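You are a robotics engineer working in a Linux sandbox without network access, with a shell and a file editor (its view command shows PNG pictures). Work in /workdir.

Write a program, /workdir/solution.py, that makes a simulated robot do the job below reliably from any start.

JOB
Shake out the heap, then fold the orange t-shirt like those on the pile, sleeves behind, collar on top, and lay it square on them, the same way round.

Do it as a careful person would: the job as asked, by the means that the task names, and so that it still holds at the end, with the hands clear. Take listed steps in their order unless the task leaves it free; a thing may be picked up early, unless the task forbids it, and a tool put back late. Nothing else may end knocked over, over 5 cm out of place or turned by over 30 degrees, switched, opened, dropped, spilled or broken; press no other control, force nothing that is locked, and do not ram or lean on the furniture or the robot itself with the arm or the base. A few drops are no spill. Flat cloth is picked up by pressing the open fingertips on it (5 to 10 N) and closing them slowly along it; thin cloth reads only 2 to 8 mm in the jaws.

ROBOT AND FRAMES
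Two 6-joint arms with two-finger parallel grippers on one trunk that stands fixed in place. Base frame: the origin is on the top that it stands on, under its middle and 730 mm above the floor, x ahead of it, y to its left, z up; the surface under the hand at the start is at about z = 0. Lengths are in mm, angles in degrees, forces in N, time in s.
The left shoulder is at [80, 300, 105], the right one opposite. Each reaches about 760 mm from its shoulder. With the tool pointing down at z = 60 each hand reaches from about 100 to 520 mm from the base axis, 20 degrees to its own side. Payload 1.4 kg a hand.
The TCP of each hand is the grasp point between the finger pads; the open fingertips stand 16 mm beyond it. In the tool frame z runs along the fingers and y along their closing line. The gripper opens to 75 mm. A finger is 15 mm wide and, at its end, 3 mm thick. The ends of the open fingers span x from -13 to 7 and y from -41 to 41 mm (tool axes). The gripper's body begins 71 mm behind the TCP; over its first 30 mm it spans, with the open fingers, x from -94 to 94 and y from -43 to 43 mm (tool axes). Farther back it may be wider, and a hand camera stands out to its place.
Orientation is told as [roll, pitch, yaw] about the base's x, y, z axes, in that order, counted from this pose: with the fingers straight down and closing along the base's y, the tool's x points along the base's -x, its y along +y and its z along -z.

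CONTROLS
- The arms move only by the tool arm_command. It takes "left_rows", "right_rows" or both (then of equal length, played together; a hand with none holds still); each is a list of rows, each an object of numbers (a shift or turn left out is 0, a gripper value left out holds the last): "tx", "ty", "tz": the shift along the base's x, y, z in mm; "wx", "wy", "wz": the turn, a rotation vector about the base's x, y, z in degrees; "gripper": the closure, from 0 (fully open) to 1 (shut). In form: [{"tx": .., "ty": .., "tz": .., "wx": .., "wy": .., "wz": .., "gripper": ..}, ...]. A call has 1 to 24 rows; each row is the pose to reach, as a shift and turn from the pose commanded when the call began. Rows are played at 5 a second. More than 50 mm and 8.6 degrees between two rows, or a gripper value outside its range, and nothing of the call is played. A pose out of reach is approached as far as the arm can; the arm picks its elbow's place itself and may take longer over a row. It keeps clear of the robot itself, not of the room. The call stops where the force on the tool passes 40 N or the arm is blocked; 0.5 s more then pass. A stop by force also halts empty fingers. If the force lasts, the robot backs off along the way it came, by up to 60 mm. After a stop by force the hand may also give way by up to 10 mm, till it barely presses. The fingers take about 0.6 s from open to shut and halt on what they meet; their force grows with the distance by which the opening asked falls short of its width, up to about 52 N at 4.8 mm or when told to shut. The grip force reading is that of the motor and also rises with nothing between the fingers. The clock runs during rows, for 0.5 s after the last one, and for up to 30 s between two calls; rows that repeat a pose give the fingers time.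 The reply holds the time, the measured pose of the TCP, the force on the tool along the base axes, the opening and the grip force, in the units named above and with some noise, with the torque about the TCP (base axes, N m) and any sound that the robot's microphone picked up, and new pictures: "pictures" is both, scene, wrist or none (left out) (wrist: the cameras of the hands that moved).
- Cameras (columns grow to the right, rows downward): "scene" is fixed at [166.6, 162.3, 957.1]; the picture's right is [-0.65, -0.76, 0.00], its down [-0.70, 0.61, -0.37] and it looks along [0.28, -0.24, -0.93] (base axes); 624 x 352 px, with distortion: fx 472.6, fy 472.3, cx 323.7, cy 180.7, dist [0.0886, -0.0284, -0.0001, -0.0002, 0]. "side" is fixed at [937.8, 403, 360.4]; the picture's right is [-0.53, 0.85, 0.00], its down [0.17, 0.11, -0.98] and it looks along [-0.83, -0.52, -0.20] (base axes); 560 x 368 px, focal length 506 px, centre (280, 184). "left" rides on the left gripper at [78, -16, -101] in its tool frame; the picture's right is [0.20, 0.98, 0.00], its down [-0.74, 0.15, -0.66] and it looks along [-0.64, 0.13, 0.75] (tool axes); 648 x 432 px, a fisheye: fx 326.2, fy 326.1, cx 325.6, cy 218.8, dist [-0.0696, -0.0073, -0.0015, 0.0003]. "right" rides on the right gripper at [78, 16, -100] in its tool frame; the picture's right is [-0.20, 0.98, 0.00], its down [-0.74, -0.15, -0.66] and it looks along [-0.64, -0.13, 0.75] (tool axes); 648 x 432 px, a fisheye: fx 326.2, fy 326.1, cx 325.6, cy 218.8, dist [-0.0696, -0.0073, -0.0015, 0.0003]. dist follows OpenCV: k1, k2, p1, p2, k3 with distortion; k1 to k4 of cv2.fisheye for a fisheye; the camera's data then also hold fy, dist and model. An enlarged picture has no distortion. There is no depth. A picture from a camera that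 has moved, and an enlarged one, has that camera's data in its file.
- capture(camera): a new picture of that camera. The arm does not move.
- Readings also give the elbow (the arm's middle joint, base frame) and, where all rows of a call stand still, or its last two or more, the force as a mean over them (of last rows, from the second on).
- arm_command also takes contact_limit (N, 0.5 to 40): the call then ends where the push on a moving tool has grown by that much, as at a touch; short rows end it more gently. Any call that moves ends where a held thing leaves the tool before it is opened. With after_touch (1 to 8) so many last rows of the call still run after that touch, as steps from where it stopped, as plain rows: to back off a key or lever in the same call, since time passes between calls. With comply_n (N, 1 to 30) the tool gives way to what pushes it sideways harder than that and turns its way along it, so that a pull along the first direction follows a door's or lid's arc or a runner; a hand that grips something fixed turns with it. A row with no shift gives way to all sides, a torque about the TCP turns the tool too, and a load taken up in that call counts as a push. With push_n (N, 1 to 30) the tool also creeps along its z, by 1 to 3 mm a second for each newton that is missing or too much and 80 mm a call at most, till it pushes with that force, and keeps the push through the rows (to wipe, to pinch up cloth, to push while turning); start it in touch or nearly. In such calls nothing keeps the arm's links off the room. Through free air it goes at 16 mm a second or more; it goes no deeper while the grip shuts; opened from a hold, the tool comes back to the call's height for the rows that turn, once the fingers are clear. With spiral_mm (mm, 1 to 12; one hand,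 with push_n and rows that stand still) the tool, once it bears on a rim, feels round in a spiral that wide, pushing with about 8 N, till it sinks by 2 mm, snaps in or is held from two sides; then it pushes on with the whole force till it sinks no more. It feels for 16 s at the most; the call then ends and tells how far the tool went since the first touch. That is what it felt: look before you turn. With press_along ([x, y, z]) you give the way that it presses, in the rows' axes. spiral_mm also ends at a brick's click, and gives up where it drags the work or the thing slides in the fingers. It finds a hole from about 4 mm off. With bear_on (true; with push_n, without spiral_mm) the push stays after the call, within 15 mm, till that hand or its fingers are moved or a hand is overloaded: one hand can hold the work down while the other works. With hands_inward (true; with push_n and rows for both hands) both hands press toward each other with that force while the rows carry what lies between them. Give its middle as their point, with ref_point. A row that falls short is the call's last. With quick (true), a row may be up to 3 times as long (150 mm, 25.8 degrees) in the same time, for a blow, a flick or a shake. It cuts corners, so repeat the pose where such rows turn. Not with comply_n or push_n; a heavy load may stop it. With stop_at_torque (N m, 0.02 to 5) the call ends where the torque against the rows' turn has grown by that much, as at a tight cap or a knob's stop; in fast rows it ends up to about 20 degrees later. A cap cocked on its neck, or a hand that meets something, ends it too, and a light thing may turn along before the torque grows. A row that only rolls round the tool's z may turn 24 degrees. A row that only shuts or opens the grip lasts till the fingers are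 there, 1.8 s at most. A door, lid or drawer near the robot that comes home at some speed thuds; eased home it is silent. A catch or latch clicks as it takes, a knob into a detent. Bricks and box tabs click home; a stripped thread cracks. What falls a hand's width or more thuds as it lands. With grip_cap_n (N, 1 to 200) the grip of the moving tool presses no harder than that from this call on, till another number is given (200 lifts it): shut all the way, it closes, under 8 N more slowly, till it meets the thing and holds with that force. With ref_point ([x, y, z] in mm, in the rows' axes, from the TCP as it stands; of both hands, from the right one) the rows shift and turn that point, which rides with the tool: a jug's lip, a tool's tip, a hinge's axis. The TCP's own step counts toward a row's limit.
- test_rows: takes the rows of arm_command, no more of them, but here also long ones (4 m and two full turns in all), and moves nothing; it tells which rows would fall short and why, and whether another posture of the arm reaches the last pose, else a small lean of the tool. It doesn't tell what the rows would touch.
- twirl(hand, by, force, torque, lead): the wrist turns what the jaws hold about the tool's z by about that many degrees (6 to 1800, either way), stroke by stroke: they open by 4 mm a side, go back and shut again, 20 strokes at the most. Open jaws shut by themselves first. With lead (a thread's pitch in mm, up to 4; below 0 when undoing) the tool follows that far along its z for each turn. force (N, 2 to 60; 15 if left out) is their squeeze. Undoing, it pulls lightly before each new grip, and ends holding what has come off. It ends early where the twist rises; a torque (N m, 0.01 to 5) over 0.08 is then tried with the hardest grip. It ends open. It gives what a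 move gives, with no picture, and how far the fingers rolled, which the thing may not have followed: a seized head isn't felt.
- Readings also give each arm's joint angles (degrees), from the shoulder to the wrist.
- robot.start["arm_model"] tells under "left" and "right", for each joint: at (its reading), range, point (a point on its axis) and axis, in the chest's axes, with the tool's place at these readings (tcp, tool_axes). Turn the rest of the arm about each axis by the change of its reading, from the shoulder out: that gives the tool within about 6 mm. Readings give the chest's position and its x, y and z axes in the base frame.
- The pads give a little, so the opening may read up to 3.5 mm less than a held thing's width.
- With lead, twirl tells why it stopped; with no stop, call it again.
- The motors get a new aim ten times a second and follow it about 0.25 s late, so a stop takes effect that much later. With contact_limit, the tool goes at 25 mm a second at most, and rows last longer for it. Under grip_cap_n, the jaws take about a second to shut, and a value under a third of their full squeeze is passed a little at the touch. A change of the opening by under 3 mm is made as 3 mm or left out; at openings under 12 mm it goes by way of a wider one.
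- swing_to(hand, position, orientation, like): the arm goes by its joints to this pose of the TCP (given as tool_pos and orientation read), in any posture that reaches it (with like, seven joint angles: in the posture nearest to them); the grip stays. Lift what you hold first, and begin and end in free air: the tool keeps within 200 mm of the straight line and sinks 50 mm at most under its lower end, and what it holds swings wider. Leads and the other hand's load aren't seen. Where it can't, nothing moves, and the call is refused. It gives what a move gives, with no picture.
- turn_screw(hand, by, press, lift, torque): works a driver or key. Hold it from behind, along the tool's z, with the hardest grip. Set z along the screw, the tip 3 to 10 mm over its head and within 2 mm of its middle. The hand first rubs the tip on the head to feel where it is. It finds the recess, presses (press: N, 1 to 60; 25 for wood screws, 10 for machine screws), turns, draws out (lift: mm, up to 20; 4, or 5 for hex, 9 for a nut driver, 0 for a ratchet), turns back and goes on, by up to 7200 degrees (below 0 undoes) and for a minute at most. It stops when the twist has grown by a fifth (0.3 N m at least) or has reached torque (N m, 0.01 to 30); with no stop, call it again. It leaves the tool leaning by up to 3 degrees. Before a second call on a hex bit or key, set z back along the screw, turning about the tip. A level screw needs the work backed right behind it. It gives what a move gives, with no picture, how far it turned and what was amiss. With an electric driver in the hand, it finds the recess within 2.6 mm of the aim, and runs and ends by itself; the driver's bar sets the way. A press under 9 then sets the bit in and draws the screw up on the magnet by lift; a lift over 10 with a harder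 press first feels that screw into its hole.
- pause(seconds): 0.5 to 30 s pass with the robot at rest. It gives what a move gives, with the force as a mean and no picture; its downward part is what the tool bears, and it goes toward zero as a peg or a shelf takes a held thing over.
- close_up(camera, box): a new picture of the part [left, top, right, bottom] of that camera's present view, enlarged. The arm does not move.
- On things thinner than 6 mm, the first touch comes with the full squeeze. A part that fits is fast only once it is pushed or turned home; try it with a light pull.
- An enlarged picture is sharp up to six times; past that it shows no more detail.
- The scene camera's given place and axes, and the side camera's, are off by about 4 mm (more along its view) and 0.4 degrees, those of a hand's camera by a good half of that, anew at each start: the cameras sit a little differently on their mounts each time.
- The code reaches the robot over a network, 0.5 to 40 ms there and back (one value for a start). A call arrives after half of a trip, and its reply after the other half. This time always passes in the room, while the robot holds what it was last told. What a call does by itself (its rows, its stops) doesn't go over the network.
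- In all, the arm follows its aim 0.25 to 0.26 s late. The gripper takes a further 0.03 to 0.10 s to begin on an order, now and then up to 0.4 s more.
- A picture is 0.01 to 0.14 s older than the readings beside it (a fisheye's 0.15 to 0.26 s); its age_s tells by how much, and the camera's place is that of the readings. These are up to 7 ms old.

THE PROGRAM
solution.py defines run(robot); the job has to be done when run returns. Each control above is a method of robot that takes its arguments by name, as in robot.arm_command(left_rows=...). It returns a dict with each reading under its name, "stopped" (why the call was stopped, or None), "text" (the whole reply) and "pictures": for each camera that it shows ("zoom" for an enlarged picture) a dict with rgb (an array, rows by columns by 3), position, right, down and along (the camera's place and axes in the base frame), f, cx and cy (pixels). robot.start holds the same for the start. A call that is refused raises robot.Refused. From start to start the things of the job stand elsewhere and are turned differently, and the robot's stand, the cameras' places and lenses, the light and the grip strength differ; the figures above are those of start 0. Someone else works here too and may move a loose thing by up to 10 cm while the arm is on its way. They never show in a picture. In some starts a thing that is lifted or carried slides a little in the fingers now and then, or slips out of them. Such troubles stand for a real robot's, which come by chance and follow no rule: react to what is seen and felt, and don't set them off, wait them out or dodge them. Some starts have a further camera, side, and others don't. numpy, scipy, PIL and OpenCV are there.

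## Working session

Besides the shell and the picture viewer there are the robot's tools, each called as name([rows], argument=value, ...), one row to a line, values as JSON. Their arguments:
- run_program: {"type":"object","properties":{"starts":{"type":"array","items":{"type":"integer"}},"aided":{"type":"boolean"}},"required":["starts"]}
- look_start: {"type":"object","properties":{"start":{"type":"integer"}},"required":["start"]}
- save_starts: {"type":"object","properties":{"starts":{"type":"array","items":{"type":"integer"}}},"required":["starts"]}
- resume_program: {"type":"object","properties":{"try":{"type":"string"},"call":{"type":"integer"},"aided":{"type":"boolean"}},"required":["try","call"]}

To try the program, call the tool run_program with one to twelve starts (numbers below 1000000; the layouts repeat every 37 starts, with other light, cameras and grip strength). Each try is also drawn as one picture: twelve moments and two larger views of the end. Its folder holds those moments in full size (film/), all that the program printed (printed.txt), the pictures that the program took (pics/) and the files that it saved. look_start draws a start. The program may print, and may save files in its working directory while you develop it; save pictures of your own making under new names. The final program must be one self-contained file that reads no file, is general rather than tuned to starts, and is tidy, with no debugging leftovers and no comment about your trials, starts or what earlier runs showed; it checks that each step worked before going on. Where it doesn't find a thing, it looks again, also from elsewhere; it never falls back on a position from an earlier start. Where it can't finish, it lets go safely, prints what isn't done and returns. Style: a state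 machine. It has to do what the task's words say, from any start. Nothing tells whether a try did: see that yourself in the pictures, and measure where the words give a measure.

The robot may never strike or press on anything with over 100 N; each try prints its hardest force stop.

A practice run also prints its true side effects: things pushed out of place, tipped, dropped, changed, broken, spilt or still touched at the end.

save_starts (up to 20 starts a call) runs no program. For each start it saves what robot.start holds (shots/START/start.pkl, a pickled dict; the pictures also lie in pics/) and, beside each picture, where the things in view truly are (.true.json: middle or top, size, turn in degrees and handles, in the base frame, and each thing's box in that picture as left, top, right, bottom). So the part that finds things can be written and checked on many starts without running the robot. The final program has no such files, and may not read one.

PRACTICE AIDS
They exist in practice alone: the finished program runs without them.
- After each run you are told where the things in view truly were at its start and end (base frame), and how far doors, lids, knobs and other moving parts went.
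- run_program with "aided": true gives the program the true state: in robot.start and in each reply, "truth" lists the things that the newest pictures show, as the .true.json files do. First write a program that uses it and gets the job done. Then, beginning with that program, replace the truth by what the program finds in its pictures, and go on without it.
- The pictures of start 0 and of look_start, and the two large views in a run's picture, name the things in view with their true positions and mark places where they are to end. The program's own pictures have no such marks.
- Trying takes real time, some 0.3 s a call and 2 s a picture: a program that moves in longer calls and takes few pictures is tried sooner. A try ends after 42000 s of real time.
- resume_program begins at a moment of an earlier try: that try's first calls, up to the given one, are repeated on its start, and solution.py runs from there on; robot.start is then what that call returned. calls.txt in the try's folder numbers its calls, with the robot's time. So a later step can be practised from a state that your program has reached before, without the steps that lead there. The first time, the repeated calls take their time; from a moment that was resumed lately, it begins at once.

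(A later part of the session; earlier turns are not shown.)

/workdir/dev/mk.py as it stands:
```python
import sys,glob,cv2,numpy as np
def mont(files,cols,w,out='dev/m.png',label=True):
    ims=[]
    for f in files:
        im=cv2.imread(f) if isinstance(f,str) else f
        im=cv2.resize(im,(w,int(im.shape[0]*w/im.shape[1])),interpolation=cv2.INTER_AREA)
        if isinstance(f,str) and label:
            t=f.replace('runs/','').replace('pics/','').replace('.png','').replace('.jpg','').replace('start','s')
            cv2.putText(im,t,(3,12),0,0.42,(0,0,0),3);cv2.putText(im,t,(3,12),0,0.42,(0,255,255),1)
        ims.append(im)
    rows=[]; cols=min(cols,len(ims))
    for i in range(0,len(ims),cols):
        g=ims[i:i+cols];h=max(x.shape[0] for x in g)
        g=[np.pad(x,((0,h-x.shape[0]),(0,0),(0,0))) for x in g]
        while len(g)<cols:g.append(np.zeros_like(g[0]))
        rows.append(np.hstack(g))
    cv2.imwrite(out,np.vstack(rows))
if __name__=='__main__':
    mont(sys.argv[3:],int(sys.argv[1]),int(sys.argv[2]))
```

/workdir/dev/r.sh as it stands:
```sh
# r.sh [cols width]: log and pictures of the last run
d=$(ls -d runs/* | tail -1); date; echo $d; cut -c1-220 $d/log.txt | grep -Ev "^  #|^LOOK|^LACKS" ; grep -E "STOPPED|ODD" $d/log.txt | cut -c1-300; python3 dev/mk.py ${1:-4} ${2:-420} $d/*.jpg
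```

resume_program(try="054_start13", call=201, aided=true)

```text
start 13: the program ran to its end; ended at 326 s after 17 calls; force stops 0; side effects: none; picture: runs/067_start13/film.png
truly, at the start (base frame, mm): orange t-shirt middle [435.0, -253.0, 31.0], its own corners (two of the hem, then the upper outer ends) [[502.0, -254.0, 2.0], [447.0, -255.0, 2.0], [406.0, -156.0, 1.0], [487.0, -331.0, 1.0]], the middle of its top edge [333.0, -238.0, 2.0], 21% lying open; folded blue t-shirt middle [473.0, 203.0, 39.0], turned 66.0 degrees; folded white t-shirt middle [479.0, 206.0, 18.0], turned 63.0 degrees; linen board middle [476.0, 207.0, 4.0], turned 65.0 degrees; small wash basket middle [151.0, -614.0, 33.0], turned 93.0 degrees
truly, at the end (base frame, mm): orange t-shirt middle [275.0, -272.0, 16.0], its own corners (two of the hem, then the upper outer ends) [[202.0, -318.0, 6.0], [196.0, -261.0, 5.0], [217.0, -230.0, 10.0], [314.0, -261.0, 16.0]], the middle of its top edge [180.0, -315.0, 11.0], 27% lying open; folded blue t-shirt middle [473.0, 203.0, 39.0], turned 66.0 degrees; folded white t-shirt middle [479.0, 206.0, 18.0], turned 63.0 degrees; linen board middle [476.0, 207.0, 4.0], turned 65.0 degrees
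```

```bash
cd /workdir && sh dev/r.sh 5 340; python3 dev/mk.py 8 230 runs/067*/*.jpg runs/066_start96/v*.jpg
```

```text
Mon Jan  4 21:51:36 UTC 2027
runs/067_start13
BRUSH [('r', (0, 0, 0), (0, 0, 15), 1.2)]
PACKET [362, -236] 564.8 [210, 196, 254] fill 0.89
```

View /workdir/dev/m.png

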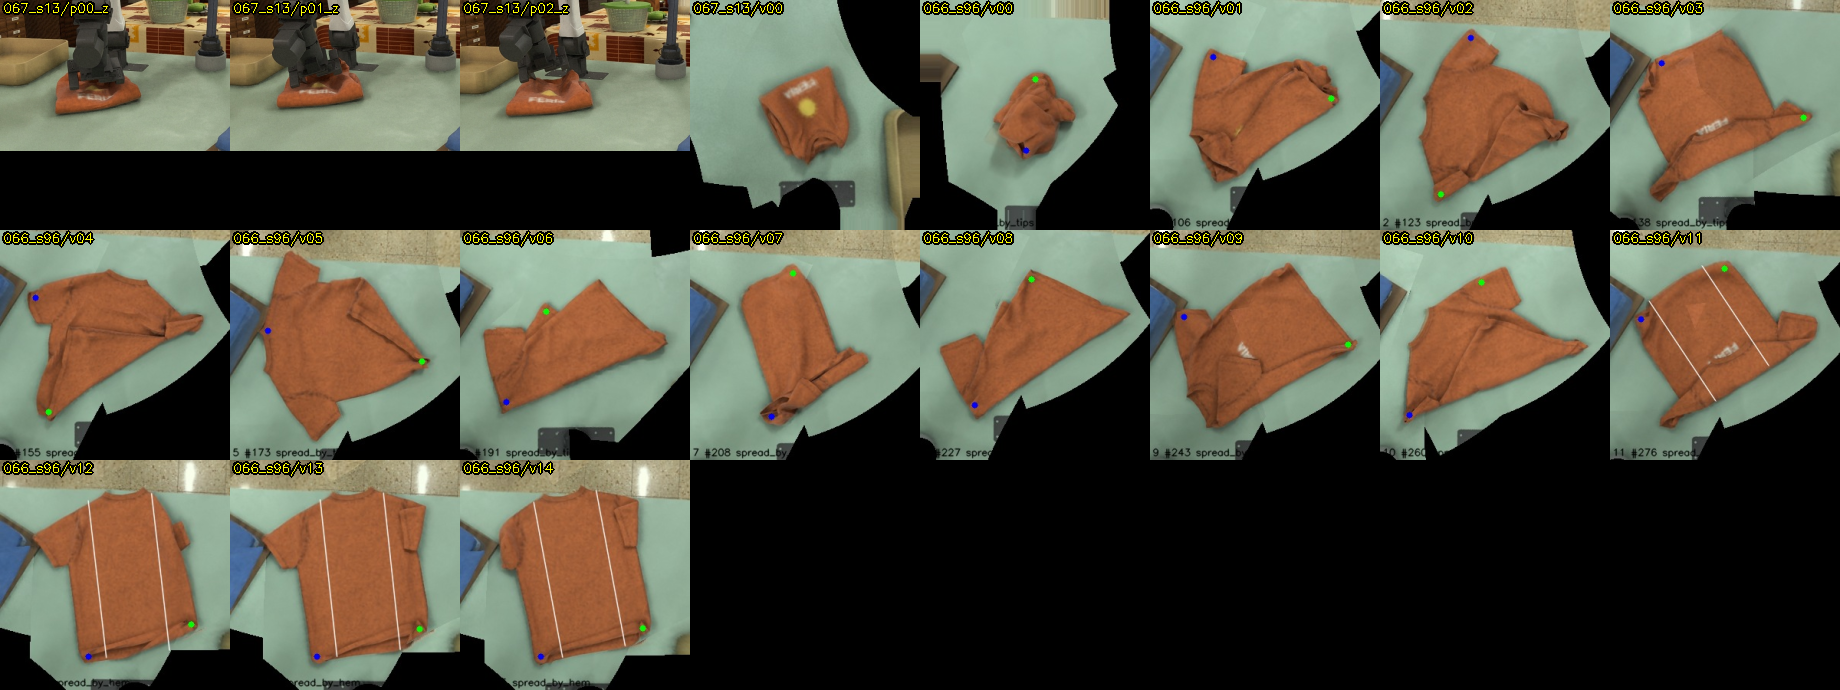

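```bash
cd /workdir; ls; ls dev dev/src; wc dev/src/*
```

```text
dev
log.txt
pics
runs
shots
solution.py
start0
dev:
ba.py
ba16.pkl
ba2.py
ba28.pkl
ba31.pkl
ba8.pkl
balls.pkl
build.py
cal12.pkl
cal20.pkl
cal25.pkl
cal3.pkl
cal31.pkl
cal33.pkl
cal4.pkl
cal6.pkl
cam.py
cf0.py
cf1.py
cf2.py
cf3.py
col.py
coll.pkl
coll2.pkl
e1.py
e2.py
e3.py
e4.py
e5.py
e6.py
ed.py
f1.py
f2.py
f3.py
f4.py
f5.py
fake.py
fin.py
fl.py
g1.py
g2.py
g3.py
g4.py
g5.py
g6.py
gl.py
h1.py
h2.py
h3.py
hook.py
hv.py
k1.py
kin0.py
last.py
last.sh
ld.py
lib0.py
look.py
look2.py
m.png
m0.png
m0.py
m1.png
m1.py
m12.png
m2.py
m24.png
m3.py
m36.png
mk.py
mont.py
mont2.py
pk.py
pool.pkl
pool.py
pool2.pkl
r.sh
rows.py
sh.sh
src
src_v1
src_v2
src_v3
src_v4
src_v5
src_v6
src_v7
src_v8
sum.py
surv.py
survey.txt
t.py
t1.py
t10.py
t11.py
t12.py
t13.py
t14.py
t15.py
t16.py
t17.py
t18.py
t19.py
t2.py
t20.py
t21.py
t22.py
t23.py
t24.py
t25.py
t26.py
t27.py
t28.py
t29.py
t3.py
t30.py
t31.py
t32.py
t33.py
t34.py
t35.py
t36.py
t37.py
t38.py
t4.py
t5.py
t6.py
t7.py
t8.py
t9.py
tcal.py
tfake.py
trace.py
tres.py
x0.py
x1.py
x2.py

dev/src:
a_kin.py
b_cam.py
c_rig.py
d_look.py
e_hold.py
f_spread.py
g_shirt.py
h_fold.py
j_job.py
  209  1204  8703 dev/src/a_kin.py
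  148   938  7803 dev/src/b_cam.py
  155   903  8099 dev/src/c_rig.py
  163   946  7993 dev/src/d_look.py
  240  1492 12924 dev/src/e_hold.py
  171  1167  9249 dev/src/f_spread.py
  269  1619 13753 dev/src/g_shirt.py
  110   751  6397 dev/src/h_fold.py
  279  1248 12811 dev/src/j_job.py
 1744 10268 87732 total
```

```bash
cd /workdir; cat dev/src/h_fold.py
```

```text
# ---------------------------------------------------------------- folding

def arc(start, end, height):
    phase = np.linspace(0.0, np.pi, 9)
    share = 0.35 * (1.0 - np.cos(phase)) + 0.3 * phase / np.pi
    return between([start, end], share) + np.outer(height * np.sin(phase), UP)


def next_tuck(body):
    """The point to fold in next, in the body's frame: both sides at the hem, then the sleeves."""
    for stretch, side in itertools.product(((42.0, 50.0), (ARMPIT, np.inf)), (1, -1)):
        tip = body.outermost(side, *stretch)
        if side * tip[1] > HALF_STRIP + 32.0:
            return tip
    return None


def plan_tuck(hands, body, tip):
    """A plan to turn a point of the edge over the fold line."""
    side, strokes = np.sign(tip[1]), []
    inward = -side * heading(body.frame.bearing + 90.0)
    for inset in np.arange(10.0, 60.0, 8.0) + 4.0 * min(hands.misses, 2):
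        start, radius = body.frame.place(tip) + inset * inward, abs(tip[1]) - inset - HALF_STRIP
        end = body.frame.place([tip[0] + 14.0 * (tip[0] > ARMPIT), side * (HALF_STRIP - radius + 2.0)])
        if hands.table.grid.sample(hands.table.room, start - 20.0 * inward) > -4.0:
            stroke = Stroke(arc(at_height(start, 2.0), at_height(end, 15.0), max(0.8 * radius, 15.0)), angle(inward),
                            opening=40.0, wipe=at_height(20.0 * inward, 0.0))
            strokes += [replace(stroke, leeway=30.0, slant=np.linspace(15.0 * (not hands.misses), -25.0, 9)), stroke]
    return hands.plan_either(*strokes[:4])


def plan_double(hands, body):
    """A plan to take the strip by its shoulders and lay them on the hem, which turns it face up."""
    frame, wipe = body.frame, at_height(-30.0 * heading(body.frame.bearing), 3.0)
    for inset, span in itertools.product((14.0, 28.0, 42.0, 56.0, 76.0), (128.0, 144.0)):
        asides = np.array([span, -span]) / 2
        along = body.sight.reach(frame, [56.0, -56.0]).min() - inset - 5.0 * min(hands.misses, 2)
        points = at_height(frame.place(np.c_[[along] * 2, asides]), 3.0)
        end = at_height(frame.place([2.0 * body.length - LENGTH - along + 36.0, 0.0]), 26.0)
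        strokes = abreast(points, arc(points.mean(0), end, 160.0 - 0.8 * inset), np.full(9, frame.bearing), span,
                          toe_in=130.0, leeway=45.0, opening=46.0, wipe=wipe)
        if plan := hands.table.grid.sample(hands.table.inland, points).min() > 22.0 and hands.plan(strokes):
            return plan
    return None


# ---------------------------------------------------------------- stacking

LANDING = 3     # the points at the end of a way to the pile that lead down onto it


def upright(frame, profile):
    """A way in the upright plane along a frame, given as how far ahead and how high its points are."""
    return at_height(frame.place(np.multiply(profile, [1.0, 0.0])), np.transpose(profile)[1])


def plan_carry(hands, packet, pile):
    """A plan for both hands to take the packet by its sides, through all layers, and lay it on the pile.

    On the way the hands tip it, so that the collar end falls straight, and they land moving ahead, so that it trails.
    """
    hold = np.clip(packet.length - 75.0 - (packet.full_length - packet.length) / 4, 105.0, 135.0)
    sides = [packet.frame.ahead(hold).turned(deg) for deg in (-90.0, 90.0)]
    points = at_height([side.place([packet.sight.reach(side, [0.0])[0] - 26.0, 0.0]) for side in sides], 3.0)
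    raised = upright(Frame(points.mean(0)[:2], facing_of(points)), [[0, 3], [10, 40], [30, 90], [50, 145]])
    laid = upright(pile.ahead(packet.full_length / 2 + 6.0 - hold), [[-85, 175], [-72, 130], [-38, 92], [0, 62]])
    way = np.vstack([raised, np.linspace(at_height(raised[-1], laid[0, 2]), laid[0], 5)[1:-1], laid])
    facings = np.interp(np.arange(len(way)), [3, 7], [facing_of(points), pile.bearing])

    def plan(slant, last_bank):
        strokes = abreast(points, way, facings, norm(points[0] - points[1]), toe_in=90.0, leeway=5.0, slant=slant,
                          strictness=30.0, opening=66.0, press=8.0)
        for side, stroke in zip((1, -1), strokes.values()):
            stroke.bank = side * np.interp(np.arange(len(way)), [0, 3, 7, 10], [-10.0, 35.0, 40.0, last_bank])
            stroke.wipe = at_height(-30.0 * heading(stroke.across[-1]), 0.0)
        return hands.plan(strokes)

    for slant in (10.0, 20.0, 30.0, 38.0):
        if best := cheapest(plan(slant, last_bank) for last_bank in (10.0, 30.0)):
            return best
    return None


def plan_ferry(hands, packet, pile):
    """A plan for one hand to take the packet by a ridge across it and swing it round its own foot to the pile."""
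    hand, hold, plans = min(HANDS, key=lambda h: norm(pile.origin - NOMINAL[h].foot[:2])), 72.0, []
    raised = upright(packet.frame.ahead(hold), [[0, 3], [0, 50], [0, 110], [0, 170], [0, 210]])
    laid = upright(pile.ahead(packet.full_length / 2 + 6.0 - hold), [[-90, 210], [-85, 160], [-35, 100], [0, 58]])
    for swing, rounds in itertools.product(swings(hand, raised[-1], laid[0]), (0.0, 360.0)):
        way = np.vstack([raised, swing, laid])
        turning = (pile.bearing + 180.0 - packet.frame.bearing) % 360.0 - rounds
        across = packet.frame.bearing + 180.0 + np.interp(np.arange(len(way)), [4, 12], [0.0, turning])
        slant = np.interp(np.arange(len(way)), [0, 2, 13, 15], [0.0, 30.0, 30.0, 0.0])
        plans.append(hands.plan({hand: Stroke(way, across, 5.0, slant, strictness=10.0, opening=70.0, press=10.0,
                                              smooths=True)}))
    return cheapest(plans)


def plan_tug(hands, stacked):
    """A plan to draw out the corner that falls shortest of its place, or two such; None if none does."""
    lacks, strokes = stacked.lacks(), []
    for i in np.argsort(-norm(lacks))[:(norm(lacks) > max(10.0, 0.5 * norm(lacks).max())).sum()]:
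        start, way = stacked.corners[i] - 14.0 * CORNERS[i], stacked.pile.bearing + angle(lacks[i])
        places = stacked.pile.place(np.linspace(start, start + lacks[i], 5))
        strokes.append(Stroke(at_height(places, PILE_TOP + np.array([4.0, 16.0, 20.0, 18.0, 14.0])), way, 45.0,
                              wipe=at_height(10.0 * heading(way), 6.0)))
    both = (hands.plan(dict(zip(HANDS, pair))) for pair in itertools.permutations(strokes[:2], 2))
    return cheapest(both) or hands.plan_either(*strokes)
```

```bash
cd /workdir; cat dev/src/j_job.py
```

```text
# ---------------------------------------------------------------- the job

HEM_SPAN = 283.0


class State(Enum):
    SURVEY = "the things have not been found"
    SHAKE_OUT = "the shirt is not shaken out flat"
    FOLD_SIDES = "the shirt's sides are not folded in"
    FOLD_IN_HALF = "the shirt is not folded in half"
    STACK = "the shirt is not on the pile"
    SQUARE_UP = "the shirt does not lie neatly on the pile"
    LEFT_UNTIDY = "the shirt is folded and on the pile, but not neatly"
    DONE = "nothing is left to do"


# How often each state may be gone through.
PATIENCE = {State.SURVEY: 9, State.SHAKE_OUT: 70, State.FOLD_SIDES: 70, State.FOLD_IN_HALF: 14, State.STACK: 12,
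            State.SQUARE_UP: 60}


class Hold(Enum):
    """What the shirt was held by when it was last laid down."""
    NONE, TIPS, HEM, HEM_TO_SWAP = range(4)


class Job:
    """The state machine. Each state looks at what the last one left, acts at most once and names the next state."""

    def __init__(self, robot):
        self.rig, self.table = Rig(robot), Table()
        self.eyes, self.hands = Eyes(self.rig), Hands(self.rig, self.table)
        self.visits = dict.fromkeys(State, 0)
        self.around = None          # points round the place where the shirt should be
        self.sight = None           # the last look, if nothing has been touched since
        self.pile = self.body = None
        self.hold, self.lane, self.held_ends = Hold.NONE, None, None
        self.hem_holds = self.flat_lays = self.tucks = self.tugs = 0    # in a row
        self.rounds = 0

    # The states

    def survey(self):
        views = []
        for hand in HANDS:
            views += self.eyes.survey(hand, jitter=2.0 * (self.visits[State.SURVEY] - 1))
            if calibrate(self.rig, hand, views) < 8:
                raise Setback("a camera does not find the robot's feet")
        self.eyes.learn_colours(views)
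        mosaic = self.table.chart(self.eyes, views)
        shirt, pile = (self.table.grid.outline((mosaic.share(colour) > 0.6) & (self.table.inland > 0))
                       for colour in (is_orange, is_blue))
        if shirt is None:
            raise Setback("the shirt is not in sight")
        self.around = shirt
        if not (self.pile and (np.abs(self.pile.local(shirt)) < FOLDED_HALF + 10.0).all(1).any()):
            if pile is None:
                raise Setback("the pile is not in sight")
            self.pile = find_pile(self.eyes, pile)
        return State.SHAKE_OUT

    def shake_out(self):
        sight = self.look()
        if self.table.has_changed(sight) and self.visits[State.SURVEY] < 4:
            return State.SURVEY
        if self.hold is Hold.HEM_TO_SWAP and self.spread_by_hem(self.held_corners(sight)[::-1]):
            return State.SHAKE_OUT
        if hem := self.find_hem(sight):
            self.body, self.tucks = trace_body(sight, sight.midline(hem, 30.0, 190.0)), 0
            if self.ready_to_fold():
                return State.FOLD_SIDES
            by_hem = self.hem_holds < (4 if self.body.sleeve_reach() > 24.0 else 2)
            if self.turn_face_down(sight, hem) if by_hem else self.spread_by_sleeves():
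                return State.SHAKE_OUT
        if not self.spread_by_tips(sight, self.tip_pairs(sight)):
            self.fetch(sight)
        return State.SHAKE_OUT

    def fold_sides(self):
        self.body = trace_body(self.look(5.0), self.body.frame)
        if not self.body.is_stretched() or self.tucks > 8:
            return State.SHAKE_OUT
        tip = next_tuck(self.body)
        if tip is None:
            return State.FOLD_IN_HALF
        plan = plan_tuck(self.hands, self.body, tip)
        self.hold, self.hem_holds, self.flat_lays = Hold.NONE, 0, 0
        if not plan:
            return State.SHAKE_OUT
        self.tucks += 1
        self.make(plan, GENTLE)
        return State.FOLD_SIDES

    def fold_in_half(self):
        self.body = trace_body(self.look(5.0), self.body.frame)
        plan = self.body.is_strip() and plan_double(self.hands, self.body)
        if not plan:
            return State.SHAKE_OUT
        self.make(plan, CARRYING)
        self.around = self.body.frame.ahead(WAIST / 2).place(CORNERS * FOLDED_HALF)
        return State.STACK

    def stack(self):
        packet = trace_packet(self.look(10.0), self.body)
        if not packet.is_sound():
            return State.SHAKE_OUT
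        self.look_at_pile()
        plan = plan_carry(self.hands, packet, self.pile) or plan_ferry(self.hands, packet, self.pile)
        if not plan:
            self.table.awkward_lanes.append(self.lane)
            return State.SHAKE_OUT
        self.around = np.vstack([self.around, self.pile.place(CORNERS * FOLDED_HALF)])
        self.make(plan, CARRYING, LANDING)
        self.rounds, self.tugs = self.rounds + 1, 0
        return State.SQUARE_UP

    def square_up(self):
        stacked = inspect_pile(self.eyes, self.pile)
        self.around = stacked.sight.outline
        if moved := follow_pile(stacked.sight.mosaic, self.pile):
            self.pile = moved
        if moved or not stacked.is_folded():
            return State.SHAKE_OUT
        if plan := stacked.flaw() > 0.76 + 0.03 * self.tugs and self.tugs < 7 and plan_tug(self.hands, stacked):
            self.tugs += 1
            self.make(plan, CREEP)
            return State.SQUARE_UP
        if stacked.flaw() < min(0.84 + 0.06 * self.rounds, 1.0):
            return State.DONE
        can_redo = all(self.visits[state] < 0.8 * limit for state, limit in PATIENCE.items())
        return State.SHAKE_OUT if can_redo else State.LEFT_UNTIDY

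    # Their parts

    def look_at_pile(self):
        before, self.pile = self.pile, find_pile(self.eyes, self.pile.place(CORNERS * FOLDED_HALF))
        if norm(self.pile.origin - before.origin) > 30.0:
            self.survey()

    def look(self, z=3.0):
        self.sight = self.sight or look_at_shirt(self.eyes, self.around, z)
        self.around = self.sight.outline
        return self.sight

    def make(self, plan, pace, landing=0):
        self.sight = None
        self.hands.pinch(plan)
        self.hands.carry(plan, pace, landing)

    def find_hem(self, sight):
        """The hem's frame or None. It is expected where it was held or hung lowest; elsewhere it has to fit better."""
        searches = [(None, 6.0)]
        if self.hold in (Hold.HEM, Hold.TIPS):
            held = Frame(self.held_ends.mean(0), self.lane.bearing)
            searches.insert(0, (held if self.hold is Hold.HEM else held.ahead(300.0).turned(180.0), 10.5))
        for near, tolerance in searches:
            hem, misfit = sight.find(HEM_END, near)
            if misfit < tolerance:
                return hem
        return None

    def ready_to_fold(self):
        body = self.body
        trunk = body.frame.place(Grid([[20.0, -125.0], [body.length - 50.0, 125.0]], 0.0, 10.0).points)
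        flat = body.is_stretched() and body.sight.grid.sample(body.sight.depth, trunk).min() > -8.0
        if not flat or body.sight.shows_print():
            return False
        self.flat_lays += 1
        if body.sleeve_reach() < 24.0 / self.flat_lays or body.length < LENGTH - 8.0 - 8.0 * self.flat_lays:
            return False
        clear = self.table.grid.sample(self.table.room, trunk).min() > 0.0
        tucks = (plan_tuck(self.hands, body, cuff) for cuff in body.cuffs())
        if clear and plan_double(self.hands, body) and all(tucks):
            return True
        if self.hold is Hold.HEM:
            self.table.awkward_lanes.append(self.lane)
        return False

    def pinch_place(self, sight, tip, radius=36.0):
        """A place for a pinch near a point of the outline, with the height of what bears it; NaN if that is unsure."""
        point = sight.within(tip, radius)
        on_pile = np.clip(self.pile.local(point), 22.0 - FOLDED_HALF, FOLDED_HALF - 22.0)
        if norm(self.pile.place(on_pile) - point) < 30.0:
            return at_height(self.pile.place(on_pile), PILE_TOP)
        distances = norm(sight.points - point) + 1000.0 * (self.table.grid.sample(self.table.room, sight.points) < 12.0)
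        return at_height(sight.points[distances.argmin()], 0.0 if distances.min() < 45.0 else np.nan)

    def held_corners(self, sight):
        outward = unit(self.held_ends - self.held_ends.mean(0)) - 0.6 * heading(self.lane.bearing)
        return np.array([self.pinch_place(sight, sight.tip_near(*pair), 32.0) for pair in zip(self.held_ends, outward)])

    def tip_pairs(self, sight):
        """What hung lowest with each point held before, and then the pairs of tips that lie farthest apart."""
        pairs = sorted(itertools.combinations(sight.tips(), 2), key=lambda pair: -norm(pair[0] - pair[1]))
        if self.hold is not Hold.TIPS:
            return pairs
        lowest = sight.outline[(sight.outline @ heading(self.lane.bearing)).argmax()]
        return [(lowest, sight.tip_near(end, end - sight.points.mean(0))) for end in self.held_ends] + pairs

    def lay(self, hold, plan, lane, newer_first=HANDS):
        self.sight, self.lane = None, lane
        self.hands.pinch(plan)
        self.hold = Hold.NONE
        self.around = [lane.place(hand, 460.0, out, 0.0)[:2] for hand in HANDS for out in (0.0, 390.0)]
        if hold is Hold.HEM_TO_SWAP:
            self.hands.carry(plan, 60.0)
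        else:
            spread(self.hands, plan, lane, HEM_SPAN if hold is Hold.HEM else 520.0, hold is Hold.HEM)
        self.hold, self.held_ends = hold, np.array([self.hands.tip(hand)[:2] for hand in newer_first])

    def turn_face_down(self, sight, hem):
        """Hold the hem so that the shirt comes to lie face down, or else prepare that hold."""
        corners = np.array([self.pinch_place(sight, sight.nearest(hem.place([-5.0, side * 160.0])), 32.0)
                            for side in ((-1, 1) if sight.shows_print() else (1, -1))])
        if self.spread_by_hem(corners):
            return True
        if not sight.shows_print() and self.body.length < LENGTH - 45.0:
            return self.spread_by_hem(corners[::-1])
        if found := plan_swap(self.hands, corners[::-1]):
            self.hem_holds = 0
            self.lay(Hold.HEM_TO_SWAP, *found)
        return bool(found)

    def spread_by_hem(self, corners):
        if found := self.hands.misses < 3 and plan_spread(self.hands, corners, HEM_SPAN, FLAT_SHAPE):
            self.lay(Hold.HEM, *found)
            self.hem_holds += 1
        return bool(found)

    def spread_by_sleeves(self):
        return self.spread_by_tips(self.body.sight, [self.body.frame.place(self.body.cuffs(ARMPIT + 50.0))])

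    def spread_by_tips(self, sight, pairs):
        for pair in pairs[self.hands.misses // 2:][:10]:
            points = np.array([self.pinch_place(sight, tip) for tip in pair])
            order = min((1, -1), key=lambda o: abs(facing_of(points[::o])))
            apart = norm(points[0] - points[1])
            if found := apart > 110.0 and plan_spread(self.hands, points[::order], max(380.0, apart), LOOSE_SHAPE):
                self.hem_holds = 0
                self.lay(Hold.TIPS, *found, HANDS[::order])
                return True
        return False

    def fetch(self, sight):
        lane = next(find_lanes(self.table, 380.0, LOOSE_SHAPE))
        for tip in self.rig.random.permutation(sight.outline)[:20]:
            point = self.pinch_place(sight, tip, 50.0)
            hand = min(HANDS, key=lambda h: abs(norm(point[:2] - NOMINAL[h].foot[:2]) - 300.0))
            if plan := plan_fetch(self.hands, hand, point, lane):
                self.hold = Hold.NONE
                self.around = np.vstack([self.around, plan[hand].stroke.way[-7:, :2]])
                self.make(plan, 70.0)
                return
        raise Setback("the shirt is out of reach")

    def run(self):
        steps = {State.SURVEY: self.survey, State.SHAKE_OUT: self.shake_out, State.FOLD_SIDES: self.fold_sides,
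                 State.FOLD_IN_HALF: self.fold_in_half, State.STACK: self.stack, State.SQUARE_UP: self.square_up}
        state = State.SURVEY
        while self.visits[state] < PATIENCE.get(state, 0):
            self.visits[state] += 1
            try:
                state = steps[state]()
                self.hands.misses = 0
            except Setback as setback:
                print(f"Looking again, because {setback}.")
                self.sight = None
                with suppress(Setback):
                    self.hands.set_down()
                self.hands.misses += 1
                state = State.SURVEY if isinstance(setback, Lost) else state
        with suppress(Setback):
            self.rig.park()
        if state is not State.DONE:
            print(f"Not done: {state.value}.")


def run(robot):
    Job(robot).run()
```

```bash
cd /workdir; cat dev/src/e_hold.py dev/src/c_rig.py
```

```text
# ---------------------------------------------------------------- planning how a hand is held

FINGERTIP = np.array([-3.0, 0.0, 16.0])
HOVER = 115.0
ARMS_APART = 14.0
SHOULDER_LIFT = np.array([0.0, 20.0, 0.0, 0.0, 0.0, 0.0])
# The attitudes to choose from: a twist, a lean that keeps both fingertips level, and a roll that does not.
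ATTITUDE_TICKS = np.arange(-180.0, 180.0, 15.0), np.arange(-100.0, 101.0, 10.0), np.arange(-90.0, 91.0, 15.0)
TWIST, LEAN, ROLL = (ticks.ravel() for ticks in np.meshgrid(*ATTITUDE_TICKS, indexing="ij"))
ATTITUDES = turn(2, TWIST) @ Rotation.from_rotvec(np.c_[ROLL, LEAN, 0 * ROLL], degrees=True).as_matrix() @ FINGERS_DOWN
CHANGE_COSTS = [(wrap(ticks[:, None] - ticks) / scale) ** 2 for ticks, scale in zip(ATTITUDE_TICKS, (15.0, 36.0, 36.0))]


@dataclass
class Stroke:
    """What one hand does: it pinches at the first point of a way, and lets go at the last."""
    way: np.ndarray             # places of the fingertips
    across: np.ndarray          # heading of the line in which the fingers should close, for all points or for each
    leeway: float = 90.0        # by how much that heading may be off at the pinch
    slant: np.ndarray = 0.0     # how far the fingers point along that heading instead of down
    bank: np.ndarray = 0.0      # and how far to the left of it
    strictness: float = 1.0     # how much it matters that the hand turns only as these angles do
    opening: float = 45.0
    wipe: np.ndarray = 0.0      # shift of the opened fingers before they rise
    press: float = 7.0          # in newtons
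    smooths: bool = False       # whether the fingers also press as they open, to spread what they have gathered
    pinches: bool = True        # if not, the way begins where the hand is
    lets_go: bool = True

    def pinch_alone(self):
        angles = {name: np.ravel(getattr(self, name))[0] for name in ("across", "slant", "bank")}
        return replace(self, way=self.way[:1], wipe=0.0, lets_go=False, **angles)

    def stations(self):
        """The way with two places of approach and three of retreat, and the wanted turn of the hand at each."""
        first, last = self.way[0], self.way[-1] + self.wipe
        approach = [at_height(first, max(HOVER, first[2] + 80.0)), first + 36.0 * UP] if self.pinches else [first] * 2
        retreat = [last + 30.0 * UP, at_height(last, max(HOVER, last[2] + 60.0))] if self.lets_go else [last] * 2
        across, slant, bank = (np.pad(np.broadcast_to(angles, len(self.way)), (2, 3), "edge")
                               for angles in (self.across, self.slant, self.bank))
        return np.vstack([approach, self.way, last, retreat]), turn(2, across) @ turn(0, bank) @ turn(1, -slant)


class Route:
    """All postures in which a hand can pass the stations of a stroke, and the cheapest chain of them."""

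    def __init__(self, hands, hand, stroke):
        self.stroke, self.arm = stroke, hands.rig.arms[hand]
        tips, turns = stroke.stations()
        axes = turns[:, None] @ ATTITUDES
        self.choices = self.arm.joints(tips[:, None] - axes @ FINGERTIP, axes)
        self.reached = ~np.isnan(self.choices[..., 0])
        self.choice_balls = self.arm.balls(self.choices[self.reached]).astype(np.float32)
        self.stiffness = 60.0 * stroke.strictness / np.clip(norm(np.diff(tips, axis=0)), 15.0, 90.0)
        deviation, tilt = np.abs(wrap(TWIST - 90.0, 180.0)), np.hypot(LEAN, ROLL)
        wishes = np.tile((tilt / 120.0) ** 2, (len(tips), 1))
        wishes[-4] += stroke.lets_go * ((tilt / 25.0) ** 2 + (deviation / 50.0) ** 2)
        if stroke.pinches:
            uneven = np.abs(axes[2, :, 2, 1]) > abs(turns[2, 2, 0]) + 0.02
            allowed = ~uneven & (np.abs(ROLL) < 20.0) & (tilt < 55.0) & (deviation <= stroke.leeway)
            wishes[2] = np.where(allowed, (deviation / 30.0) ** 2 + (LEAN / 25.0) ** 2 + (ROLL / 10.0) ** 2, np.inf)
        else:
            wishes[2] = 200.0 * ((axes[2] - self.arm.pose(hands.rig.aim[hand])[1]) ** 2).sum((1, 2))
        leeway = hands.leeway(self.arm, self.choice_balls)
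        self.costs = np.where(self.reached, wishes, np.inf)
        self.costs[self.reached] += np.where(leeway > 0.0, np.maximum(18.0 - leeway, 0.0) / 25.0, np.inf)
        self.choose(self.costs)

    def choose(self, costs):
        totals = costs.reshape(-1, *map(len, ATTITUDE_TICKS)).copy()
        for i, stiffness in enumerate(self.stiffness):
            onward = totals[i]
            for changes in CHANGE_COSTS:
                onward = (onward[..., None] + stiffness * changes[:, None, None]).min(0)
            totals[i + 1] += onward
        chain, self.cost = [totals[-1].argmin()], totals[-1].min()
        for total, stiffness in zip(totals[-2::-1], self.stiffness[::-1]):
            changes = sum(np.ix_(*(c[i] for c, i in zip(CHANGE_COSTS, np.unravel_index(chain[0], total.shape)))))
            chain.insert(0, (total + stiffness * changes).argmin())
        self.postures = self.choices[np.arange(len(chain)), chain]
        self.balls = self.arm.balls(self.postures)

    def avoid(self, other_balls, softness):
        """Choose anew, keeping away from the other arm as it stands at each station."""
        parts = np.split(self.choice_balls, np.cumsum(self.reached.sum(1))[:-1])
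        gaps = np.concatenate([arms_gap(part, other) for part, other in zip(parts, other_balls)])
        costs = self.costs.copy()
        costs[self.reached] += (np.maximum(2.0 * ARMS_APART - gaps, 0.0) / softness) ** 2
        self.choose(costs)

    def is_sound(self):
        """Whether the hand also stays on its way, and clear of the robot, between the stations."""
        postures = dense(self.postures, 2)
        places = self.arm.pose(postures)[0]
        return norm(places - dense(places[::2], 2)).max() < 35.0 and own_gap(self.arm.balls(postures)).min() > 15.0


def cost_of(plan):
    return sum(route.cost for route in plan.values())


def cheapest(plans):
    return min(filter(None, plans), key=cost_of, default=None)


# ---------------------------------------------------------------- pinching and carrying

class Hands:
    """Plans and makes strokes, with one hand or with both in step. A plan gives the route for each hand."""

    def __init__(self, rig, table):
        self.rig, self.table = rig, table
        self.misses = 0     # setbacks in a row; they make the next try differ

    def leeway(self, arm, balls):
        """How much more room an arm has than it needs from itself, the mast and what is on the table."""
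        hand = balls[..., WRIST_AND_PALM, :]
        over = hand[..., 2] - BALL_RADII[WRIST_AND_PALM] - self.table.grid.sample(self.table.heights, hand)
        return np.minimum(over.min(-1) - 5.0, own_gap(balls) - 20.0)

    def plan(self, strokes):
        """A plan for these strokes with which the arms stay apart; None if there is none."""
        if any(np.isnan(stroke.way).any() for stroke in strokes.values()):
            return None
        if any(len(s.way) > 1 and s.pinches for s in strokes.values()):
            if not self.plan({hand: stroke.pinch_alone() for hand, stroke in strokes.items()}):
                return None
        routes = {hand: Route(self, hand, stroke) for hand, stroke in strokes.items()}
        if np.isinf(cost_of(routes)):
            return None
        return cheapest(self.keep_apart({hand: copy.copy(routes[hand]) for hand in order})
                        for order in itertools.permutations(routes))

    def keep_apart(self, plan):
        """Let the arms give way to each other in turn, ever more firmly; gives the plan if that succeeds."""
        parked = np.tile(PARK, (max(len(route.postures) for route in plan.values()), 1))

        def balls(hand, steps):
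            return self.rig.arms[hand].balls(dense(plan[hand].postures if hand in plan else parked, steps))

        needed = ARMS_APART + 5.0 * min(self.misses, 2)
        for softness, hand in itertools.product((40.0, 20.0, 10.0, 4.0), plan):
            if arms_gap(balls("left", 2), balls("right", 2)).min() < needed + 4.0:
                plan[hand].avoid(balls(OTHER[hand], 1), softness)
        apart = arms_gap(balls("left", 2), balls("right", 2)).min() > needed
        return plan if apart and all(route.is_sound() for route in plan.values()) else None

    def plan_either(self, *strokes):
        """The best plan for one hand to make the first of these strokes that can be made."""
        for stroke in strokes:
            if plan := cheapest(self.plan({hand: stroke}) for hand in HANDS):
                return plan
        return None

    def tip(self, hand):
        p, axes = self.rig.arms[hand].pose(self.rig.aim[hand])
        return p + axes @ FINGERTIP

    def plan_onward(self, ways, across=0.0, **manner):
        """A plan to go on along these ways from where the hands are."""
        return self.plan({hand: Stroke(np.vstack([self.tip(hand), way]), across, pinches=False, **manner)
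                          for hand, way in ways.items()})

    def bear_down(self, plan, station, shares):
        """Press at a station while the jaws go through these shares of their opening."""
        for i, share in enumerate(shares):
            # The press changes from row to row, since a row that only works the jaws would wait for them.
            extra = 3.0 * min(self.misses, 1) + i % 2
            aims = {h: [r.arm.pressing(r.postures[station], r.stroke.press + extra)] for h, r in plan.items()}
            self.rig.lead(aims, CREEP, {h: share * r.stroke.opening for h, r in plan.items()})
        self.rig.flush()

    def pinch(self, plan):
        """Press the open fingertips on the cloth and close them."""
        self.rig.travel({**dict.fromkeys(HANDS, PARK), **{h: r.postures[0] for h, r in plan.items()}},
                        {h: r.stroke.opening for h, r in plan.items()})
        self.rig.stay()
        self.advance(plan, slice(1, 2), STEADY)
        self.advance(plan, slice(2, 3), CREEP)
        self.bear_down(plan, 2, (1.0, 1.0, 0.84, 0.68, 0.52, 0.36, 0.2, 0.0))
        self.advance(plan, slice(2, 3), STEADY)
        self.check_hold(plan)

    def advance(self, plan, part, pace):
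        self.rig.lead({hand: route.postures[part] for hand, route in plan.items()}, pace)

    def check_hold(self, plan):
        self.rig.flush()
        if any(self.rig.width(hand) < HELD_WIDTH for hand in plan):
            raise Setback("a hand is empty")

    def let_go(self, plan):
        if any(route.stroke.smooths for route in plan.values()):
            self.bear_down(plan, -4, [0.0, 0.0, *np.linspace(0.2, 1.0, 7), 1.0])
        else:
            self.rig.stay(2, {hand: self.rig.width(hand) + 24.0 for hand in plan})
        self.advance(plan, slice(-3, -1), GENTLE)
        self.advance(plan, slice(-1, None), STEADY)
        if self.cloth_clings():
            raise Setback("the shirt clings to a finger")

    def cloth_clings(self):
        """Shut the jaws, which should be empty, and tell whether they meet cloth."""
        self.rig.stay(1, dict.fromkeys(HANDS, 0.0))
        self.rig.flush()
        return any(self.rig.width(hand) >= HELD_WIDTH for hand in HANDS)

    def carry(self, plan, pace, landing=0):
        """Follow the way and let go; the cloth is given time to hang still before so many last points."""
        self.advance(plan, slice(3, -3 - landing), pace)
        if landing:
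            self.rig.stay(7)
            self.advance(plan, slice(-3 - landing, -3), pace)
        self.check_hold(plan)
        self.let_go(plan)

    def shift_to(self, heights):
        """Queue a move of these hands straight up or down to these heights; tells whether they can go there."""
        ways = {hand: np.linspace(self.tip(hand), at_height(self.tip(hand), z), 6)[1:] for hand, z in heights.items()}
        if plan := self.plan_onward(ways, lets_go=False):
            self.advance(plan, slice(3, -3), GENTLE)
        return bool(plan)

    def set_down(self):
        """From any state: lower what a hand still holds, open, rise and park."""
        places = {hand: self.tip(hand) for hand in HANDS}
        if any(self.rig.opening[hand] == 0 and self.rig.width(hand) >= HELD_WIDTH for hand in HANDS):
            floors = {hand: self.table.grid.sample(self.table.heights, places[hand]) + 25.0 for hand in HANDS}
            with suppress(Setback):
                self.shift_to({hand: min(places[hand][2], floors[hand]) for hand in HANDS})
                self.rig.flush()
        for opening, height in ((40.0, HOVER + 20.0), (JAWS, 250.0), (JAWS, 350.0)):
            self.rig.stay(3, dict.fromkeys(HANDS, opening))
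            if not self.shift_to({hand: max(self.tip(hand)[2], height) for hand in HANDS}):
                self.rig.lead({h: [self.rig.aim[h] - SHOULDER_LIFT * (self.tip(h)[2] < HOVER)] for h in HANDS}, GENTLE)
            if not self.cloth_clings():
                break
        self.rig.park()


# ---------------------------------------------------------------- motion

class Setback(Exception):
    """A step did not go as planned, so that the things have to be looked at anew."""


class Lost(Setback):
    """A shirt is not where it was, so that the whole table has to be searched."""


PARK = np.array([-60.0, -20.0, 75.0, 80.0, 90.0, 0.0])
DRAWN_IN = np.array([-60.0, -35.0, 83.0, 78.0, 90.0, 0.0])
JAWS, HELD_WIDTH = 75.0, 0.9
ROW_NAMES = ("tx", "ty", "tz", "wx", "wy", "wz", "gripper")
# Paces, as the longest step between two rows.
CREEP, GENTLE, CARRYING, STEADY, BRISK, FLICK = 14.0, 26.0, 33.0, 46.0, 90.0, 140.0


def between(keys, stations):
    """Values at fractional row numbers of a table."""
    keys = np.asarray(keys, float)
    flat = keys.reshape(len(keys), -1)
    columns = [np.interp(stations, np.arange(len(keys)), column) for column in flat.T]
    return np.stack(columns, -1).reshape(np.shape(stations) + keys.shape[1:])


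def dense(keys, count):
    """A table with `count` rows on each of its legs."""
    return between(keys, np.arange(count * (len(keys) - 1) + 1) / count)


class Rig:
    """Both arms. Moves are queued as rows of postures and jaw openings, and played by flush."""

    def __init__(self, robot):
        self.robot, self.reply = robot, robot.start
        self.cameras = {hand: Camera(robot.start, hand) for hand in HANDS}
        self.arms = {hand: Arm(hand, np.zeros(len(ERROR_SIZES))) for hand in HANDS}
        self.random = np.random.default_rng(0)
        self.opening = dict.fromkeys(HANDS, JAWS)
        self.queue, self.aim, self.commanded = [], {}, {}
        self.adrift = False     # whether a move has ended early, which leaves the commanded pose in doubt
        self.take_stock()

    def take_stock(self):
        self.queue = []
        self.aim = self.joints()
        self.commanded = {hand: read_pose(self.reply, hand) for hand in HANDS}

    def joints(self):
        return {hand: read_joints(self.reply, hand) for hand in HANDS}

    def lag(self, hand):
        """How far the tool is held back from its aim."""
        return np.subtract(*self.arms[hand].pose([self.aim[hand], read_joints(self.reply, hand)])[0])

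    def width(self, hand):
        return self.reply[hand + "_width"]

    def stay(self, rows=1, openings=None):
        self.opening = {**self.opening, **(openings or {})}
        self.queue += [(self.aim, self.opening)] * rows

    def lead(self, paths, pace, openings=None):
        """Queue rows that take each of these hands through its postures, all in step."""
        keys = {hand: np.vstack([self.aim[hand], path]) for hand, path in paths.items()}
        legs = max(map(len, keys.values())) - 1
        stations = np.linspace(0, legs, 24 * legs + 1)
        effort = np.full(24 * legs, 1e-6)
        for hand, postures in keys.items():
            q = between(postures, stations)
            p, axes = NOMINAL[hand].pose(q)
            turns = Rotation.from_matrix(axes[1:] @ axes[:-1].transpose(0, 2, 1)).magnitude()
            effort = np.maximum.reduce([effort, norm(np.diff(p, axis=0)), 6.0 * np.degrees(turns),
                                        4.5 * np.abs(np.diff(q, axis=0)).max(1)])
        spent = np.r_[0.0, np.cumsum(effort)]
        for station in np.interp(np.linspace(0, spent[-1], int(np.ceil(spent[-1] / pace)) + 1)[1:], spent, stations):
            self.aim = {**self.aim, **{hand: between(postures, station) for hand, postures in keys.items()}}
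            self.stay(1, openings)

    def rows(self, hand, steps):
        """These steps as a table of shifts, turns and closures from the pose commanded last."""
        origin, origin_axes = self.commanded[hand]
        p, axes = NOMINAL[hand].pose([aim[hand] for aim, _ in steps])
        turns = Rotation.from_matrix(axes @ origin_axes.T).as_rotvec(degrees=True)
        return np.c_[p - origin, turns, [1.0 - opening[hand] / JAWS for _, opening in steps]]

    def flush(self):
        while self.queue:
            tables = {hand: self.rows(hand, self.queue[:24]) for hand in HANDS}
            # A call stays short of a half turn, where the rotation vector jumps.
            count = min(np.cumprod(norm(table[:, 3:6]) < 160.0).sum() for table in tables.values())
            rows = {h + "_rows": [dict(zip(ROW_NAMES, row)) for row in tables[h][:count].tolist()] for h in HANDS}
            try:
                self.reply = self.robot.arm_command(**rows, quick=True)
            except self.robot.Refused as refusal:
                self.queue, self.aim = [], self.joints()
                raise Setback(f"a move was refused: {refusal}") from refusal
            stop = self.reply["stopped"] or ""
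            slip = re.search(r"row (\d+) \((left|right) hand\): the held thing left", stop)
            if slip and self.width(slip[2]) >= HELD_WIDTH:
                # Cloth that buckles between the jaws ends a call as if it had slipped out.
                self.commanded = {hand: read_pose(self.reply, hand) for hand in HANDS}
                self.queue = self.queue[max(int(slip[1]) - 1, 1):]
            elif stop or "out of reach" in self.reply["text"]:
                self.reply, self.adrift = self.robot.pause(seconds=0.5), True
                self.take_stock()
                raise Setback(f"a move ended early: {stop or 'out of reach'}")
            else:
                self.commanded = {hand: NOMINAL[hand].pose(self.queue[count - 1][0][hand]) for hand in HANDS}
                self.queue = self.queue[count:]

    def gaps(self, pairs):
        """For pairs of postures: each arm's height, gap to the robot and outreach, and the gap between the arms."""
        balls = [self.arms[hand].balls(pairs[:, i]) for i, hand in enumerate(HANDS)]
        heights = [(b[:, FROM_ELBOW, 2] - BALL_RADII[FROM_ELBOW]).min(-1) for b in balls]
        return np.stack(heights + [own_gap(b) for b in balls] + [*outreach(pairs).T, arms_gap(*balls)], -1)

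    def travel(self, goals, openings=None):
        """Queue a way through free air to these postures."""
        ends = np.array([[self.aim[hand] for hand in HANDS], [goals.get(hand, self.aim[hand]) for hand in HANDS]])
        needed = np.minimum([100.0, 100.0, 15.0, 15.0, 50.0, 50.0, 30.0], self.gaps(ends).min(0) - 3.0)
        # Detours lead through blends of the two ends and the drawn-in posture, with the first joint blended apart.
        blends = self.random.dirichlet([0.3] * 3, (1500, 2, 2, 2))[..., [0, 1, 1, 1, 1, 1], :]
        detours = (blends * np.stack([*ends, [DRAWN_IN] * 2], -1)).sum(-1)
        ways = [ends] + [np.array([ends[0], *detour[:1 + i % 2], ends[1]]) for i, detour in enumerate(detours)]
        for way in sorted(ways, key=lambda w: np.abs(np.diff(w, axis=0)).max((1, 2)).sum() + 10 * len(w)):
            if (self.gaps(between(way, np.linspace(0, len(way) - 1, 20 * len(way)))) > needed).all():
                for pair in way[1:]:
                    self.lead(dict(zip(HANDS, pair)), BRISK, openings)
                return
        raise Setback("the arms find no free way")

    def park(self):
        """Park both arms. A swing to the very pose that they are in makes the commanded pose certain again."""
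        self.travel(dict.fromkeys(HANDS, PARK))
        self.flush()
        for hand in HANDS * self.adrift:
            p, axes = NOMINAL[hand].pose(PARK)
            orientation = Rotation.from_matrix(axes @ FINGERS_DOWN).as_euler("xyz", degrees=True)
            try:
                self.reply = self.robot.swing_to(hand=hand, position=p.tolist(), orientation=orientation.tolist())
            except self.robot.Refused as refusal:
                raise Setback(f"a swing was refused: {refusal}") from refusal
            self.commanded[hand] = p, axes
        self.adrift = False

    def photograph(self, hand, q):
        """A view from this posture, with the other arm parked."""
        self.travel({hand: q, OTHER[hand]: PARK}, dict.fromkeys(HANDS, 0.0))
        self.stay(2)
        self.flush()
        return View(hand, self.robot.capture(camera=hand)["pictures"][hand]["rgb"], self.joints())
```

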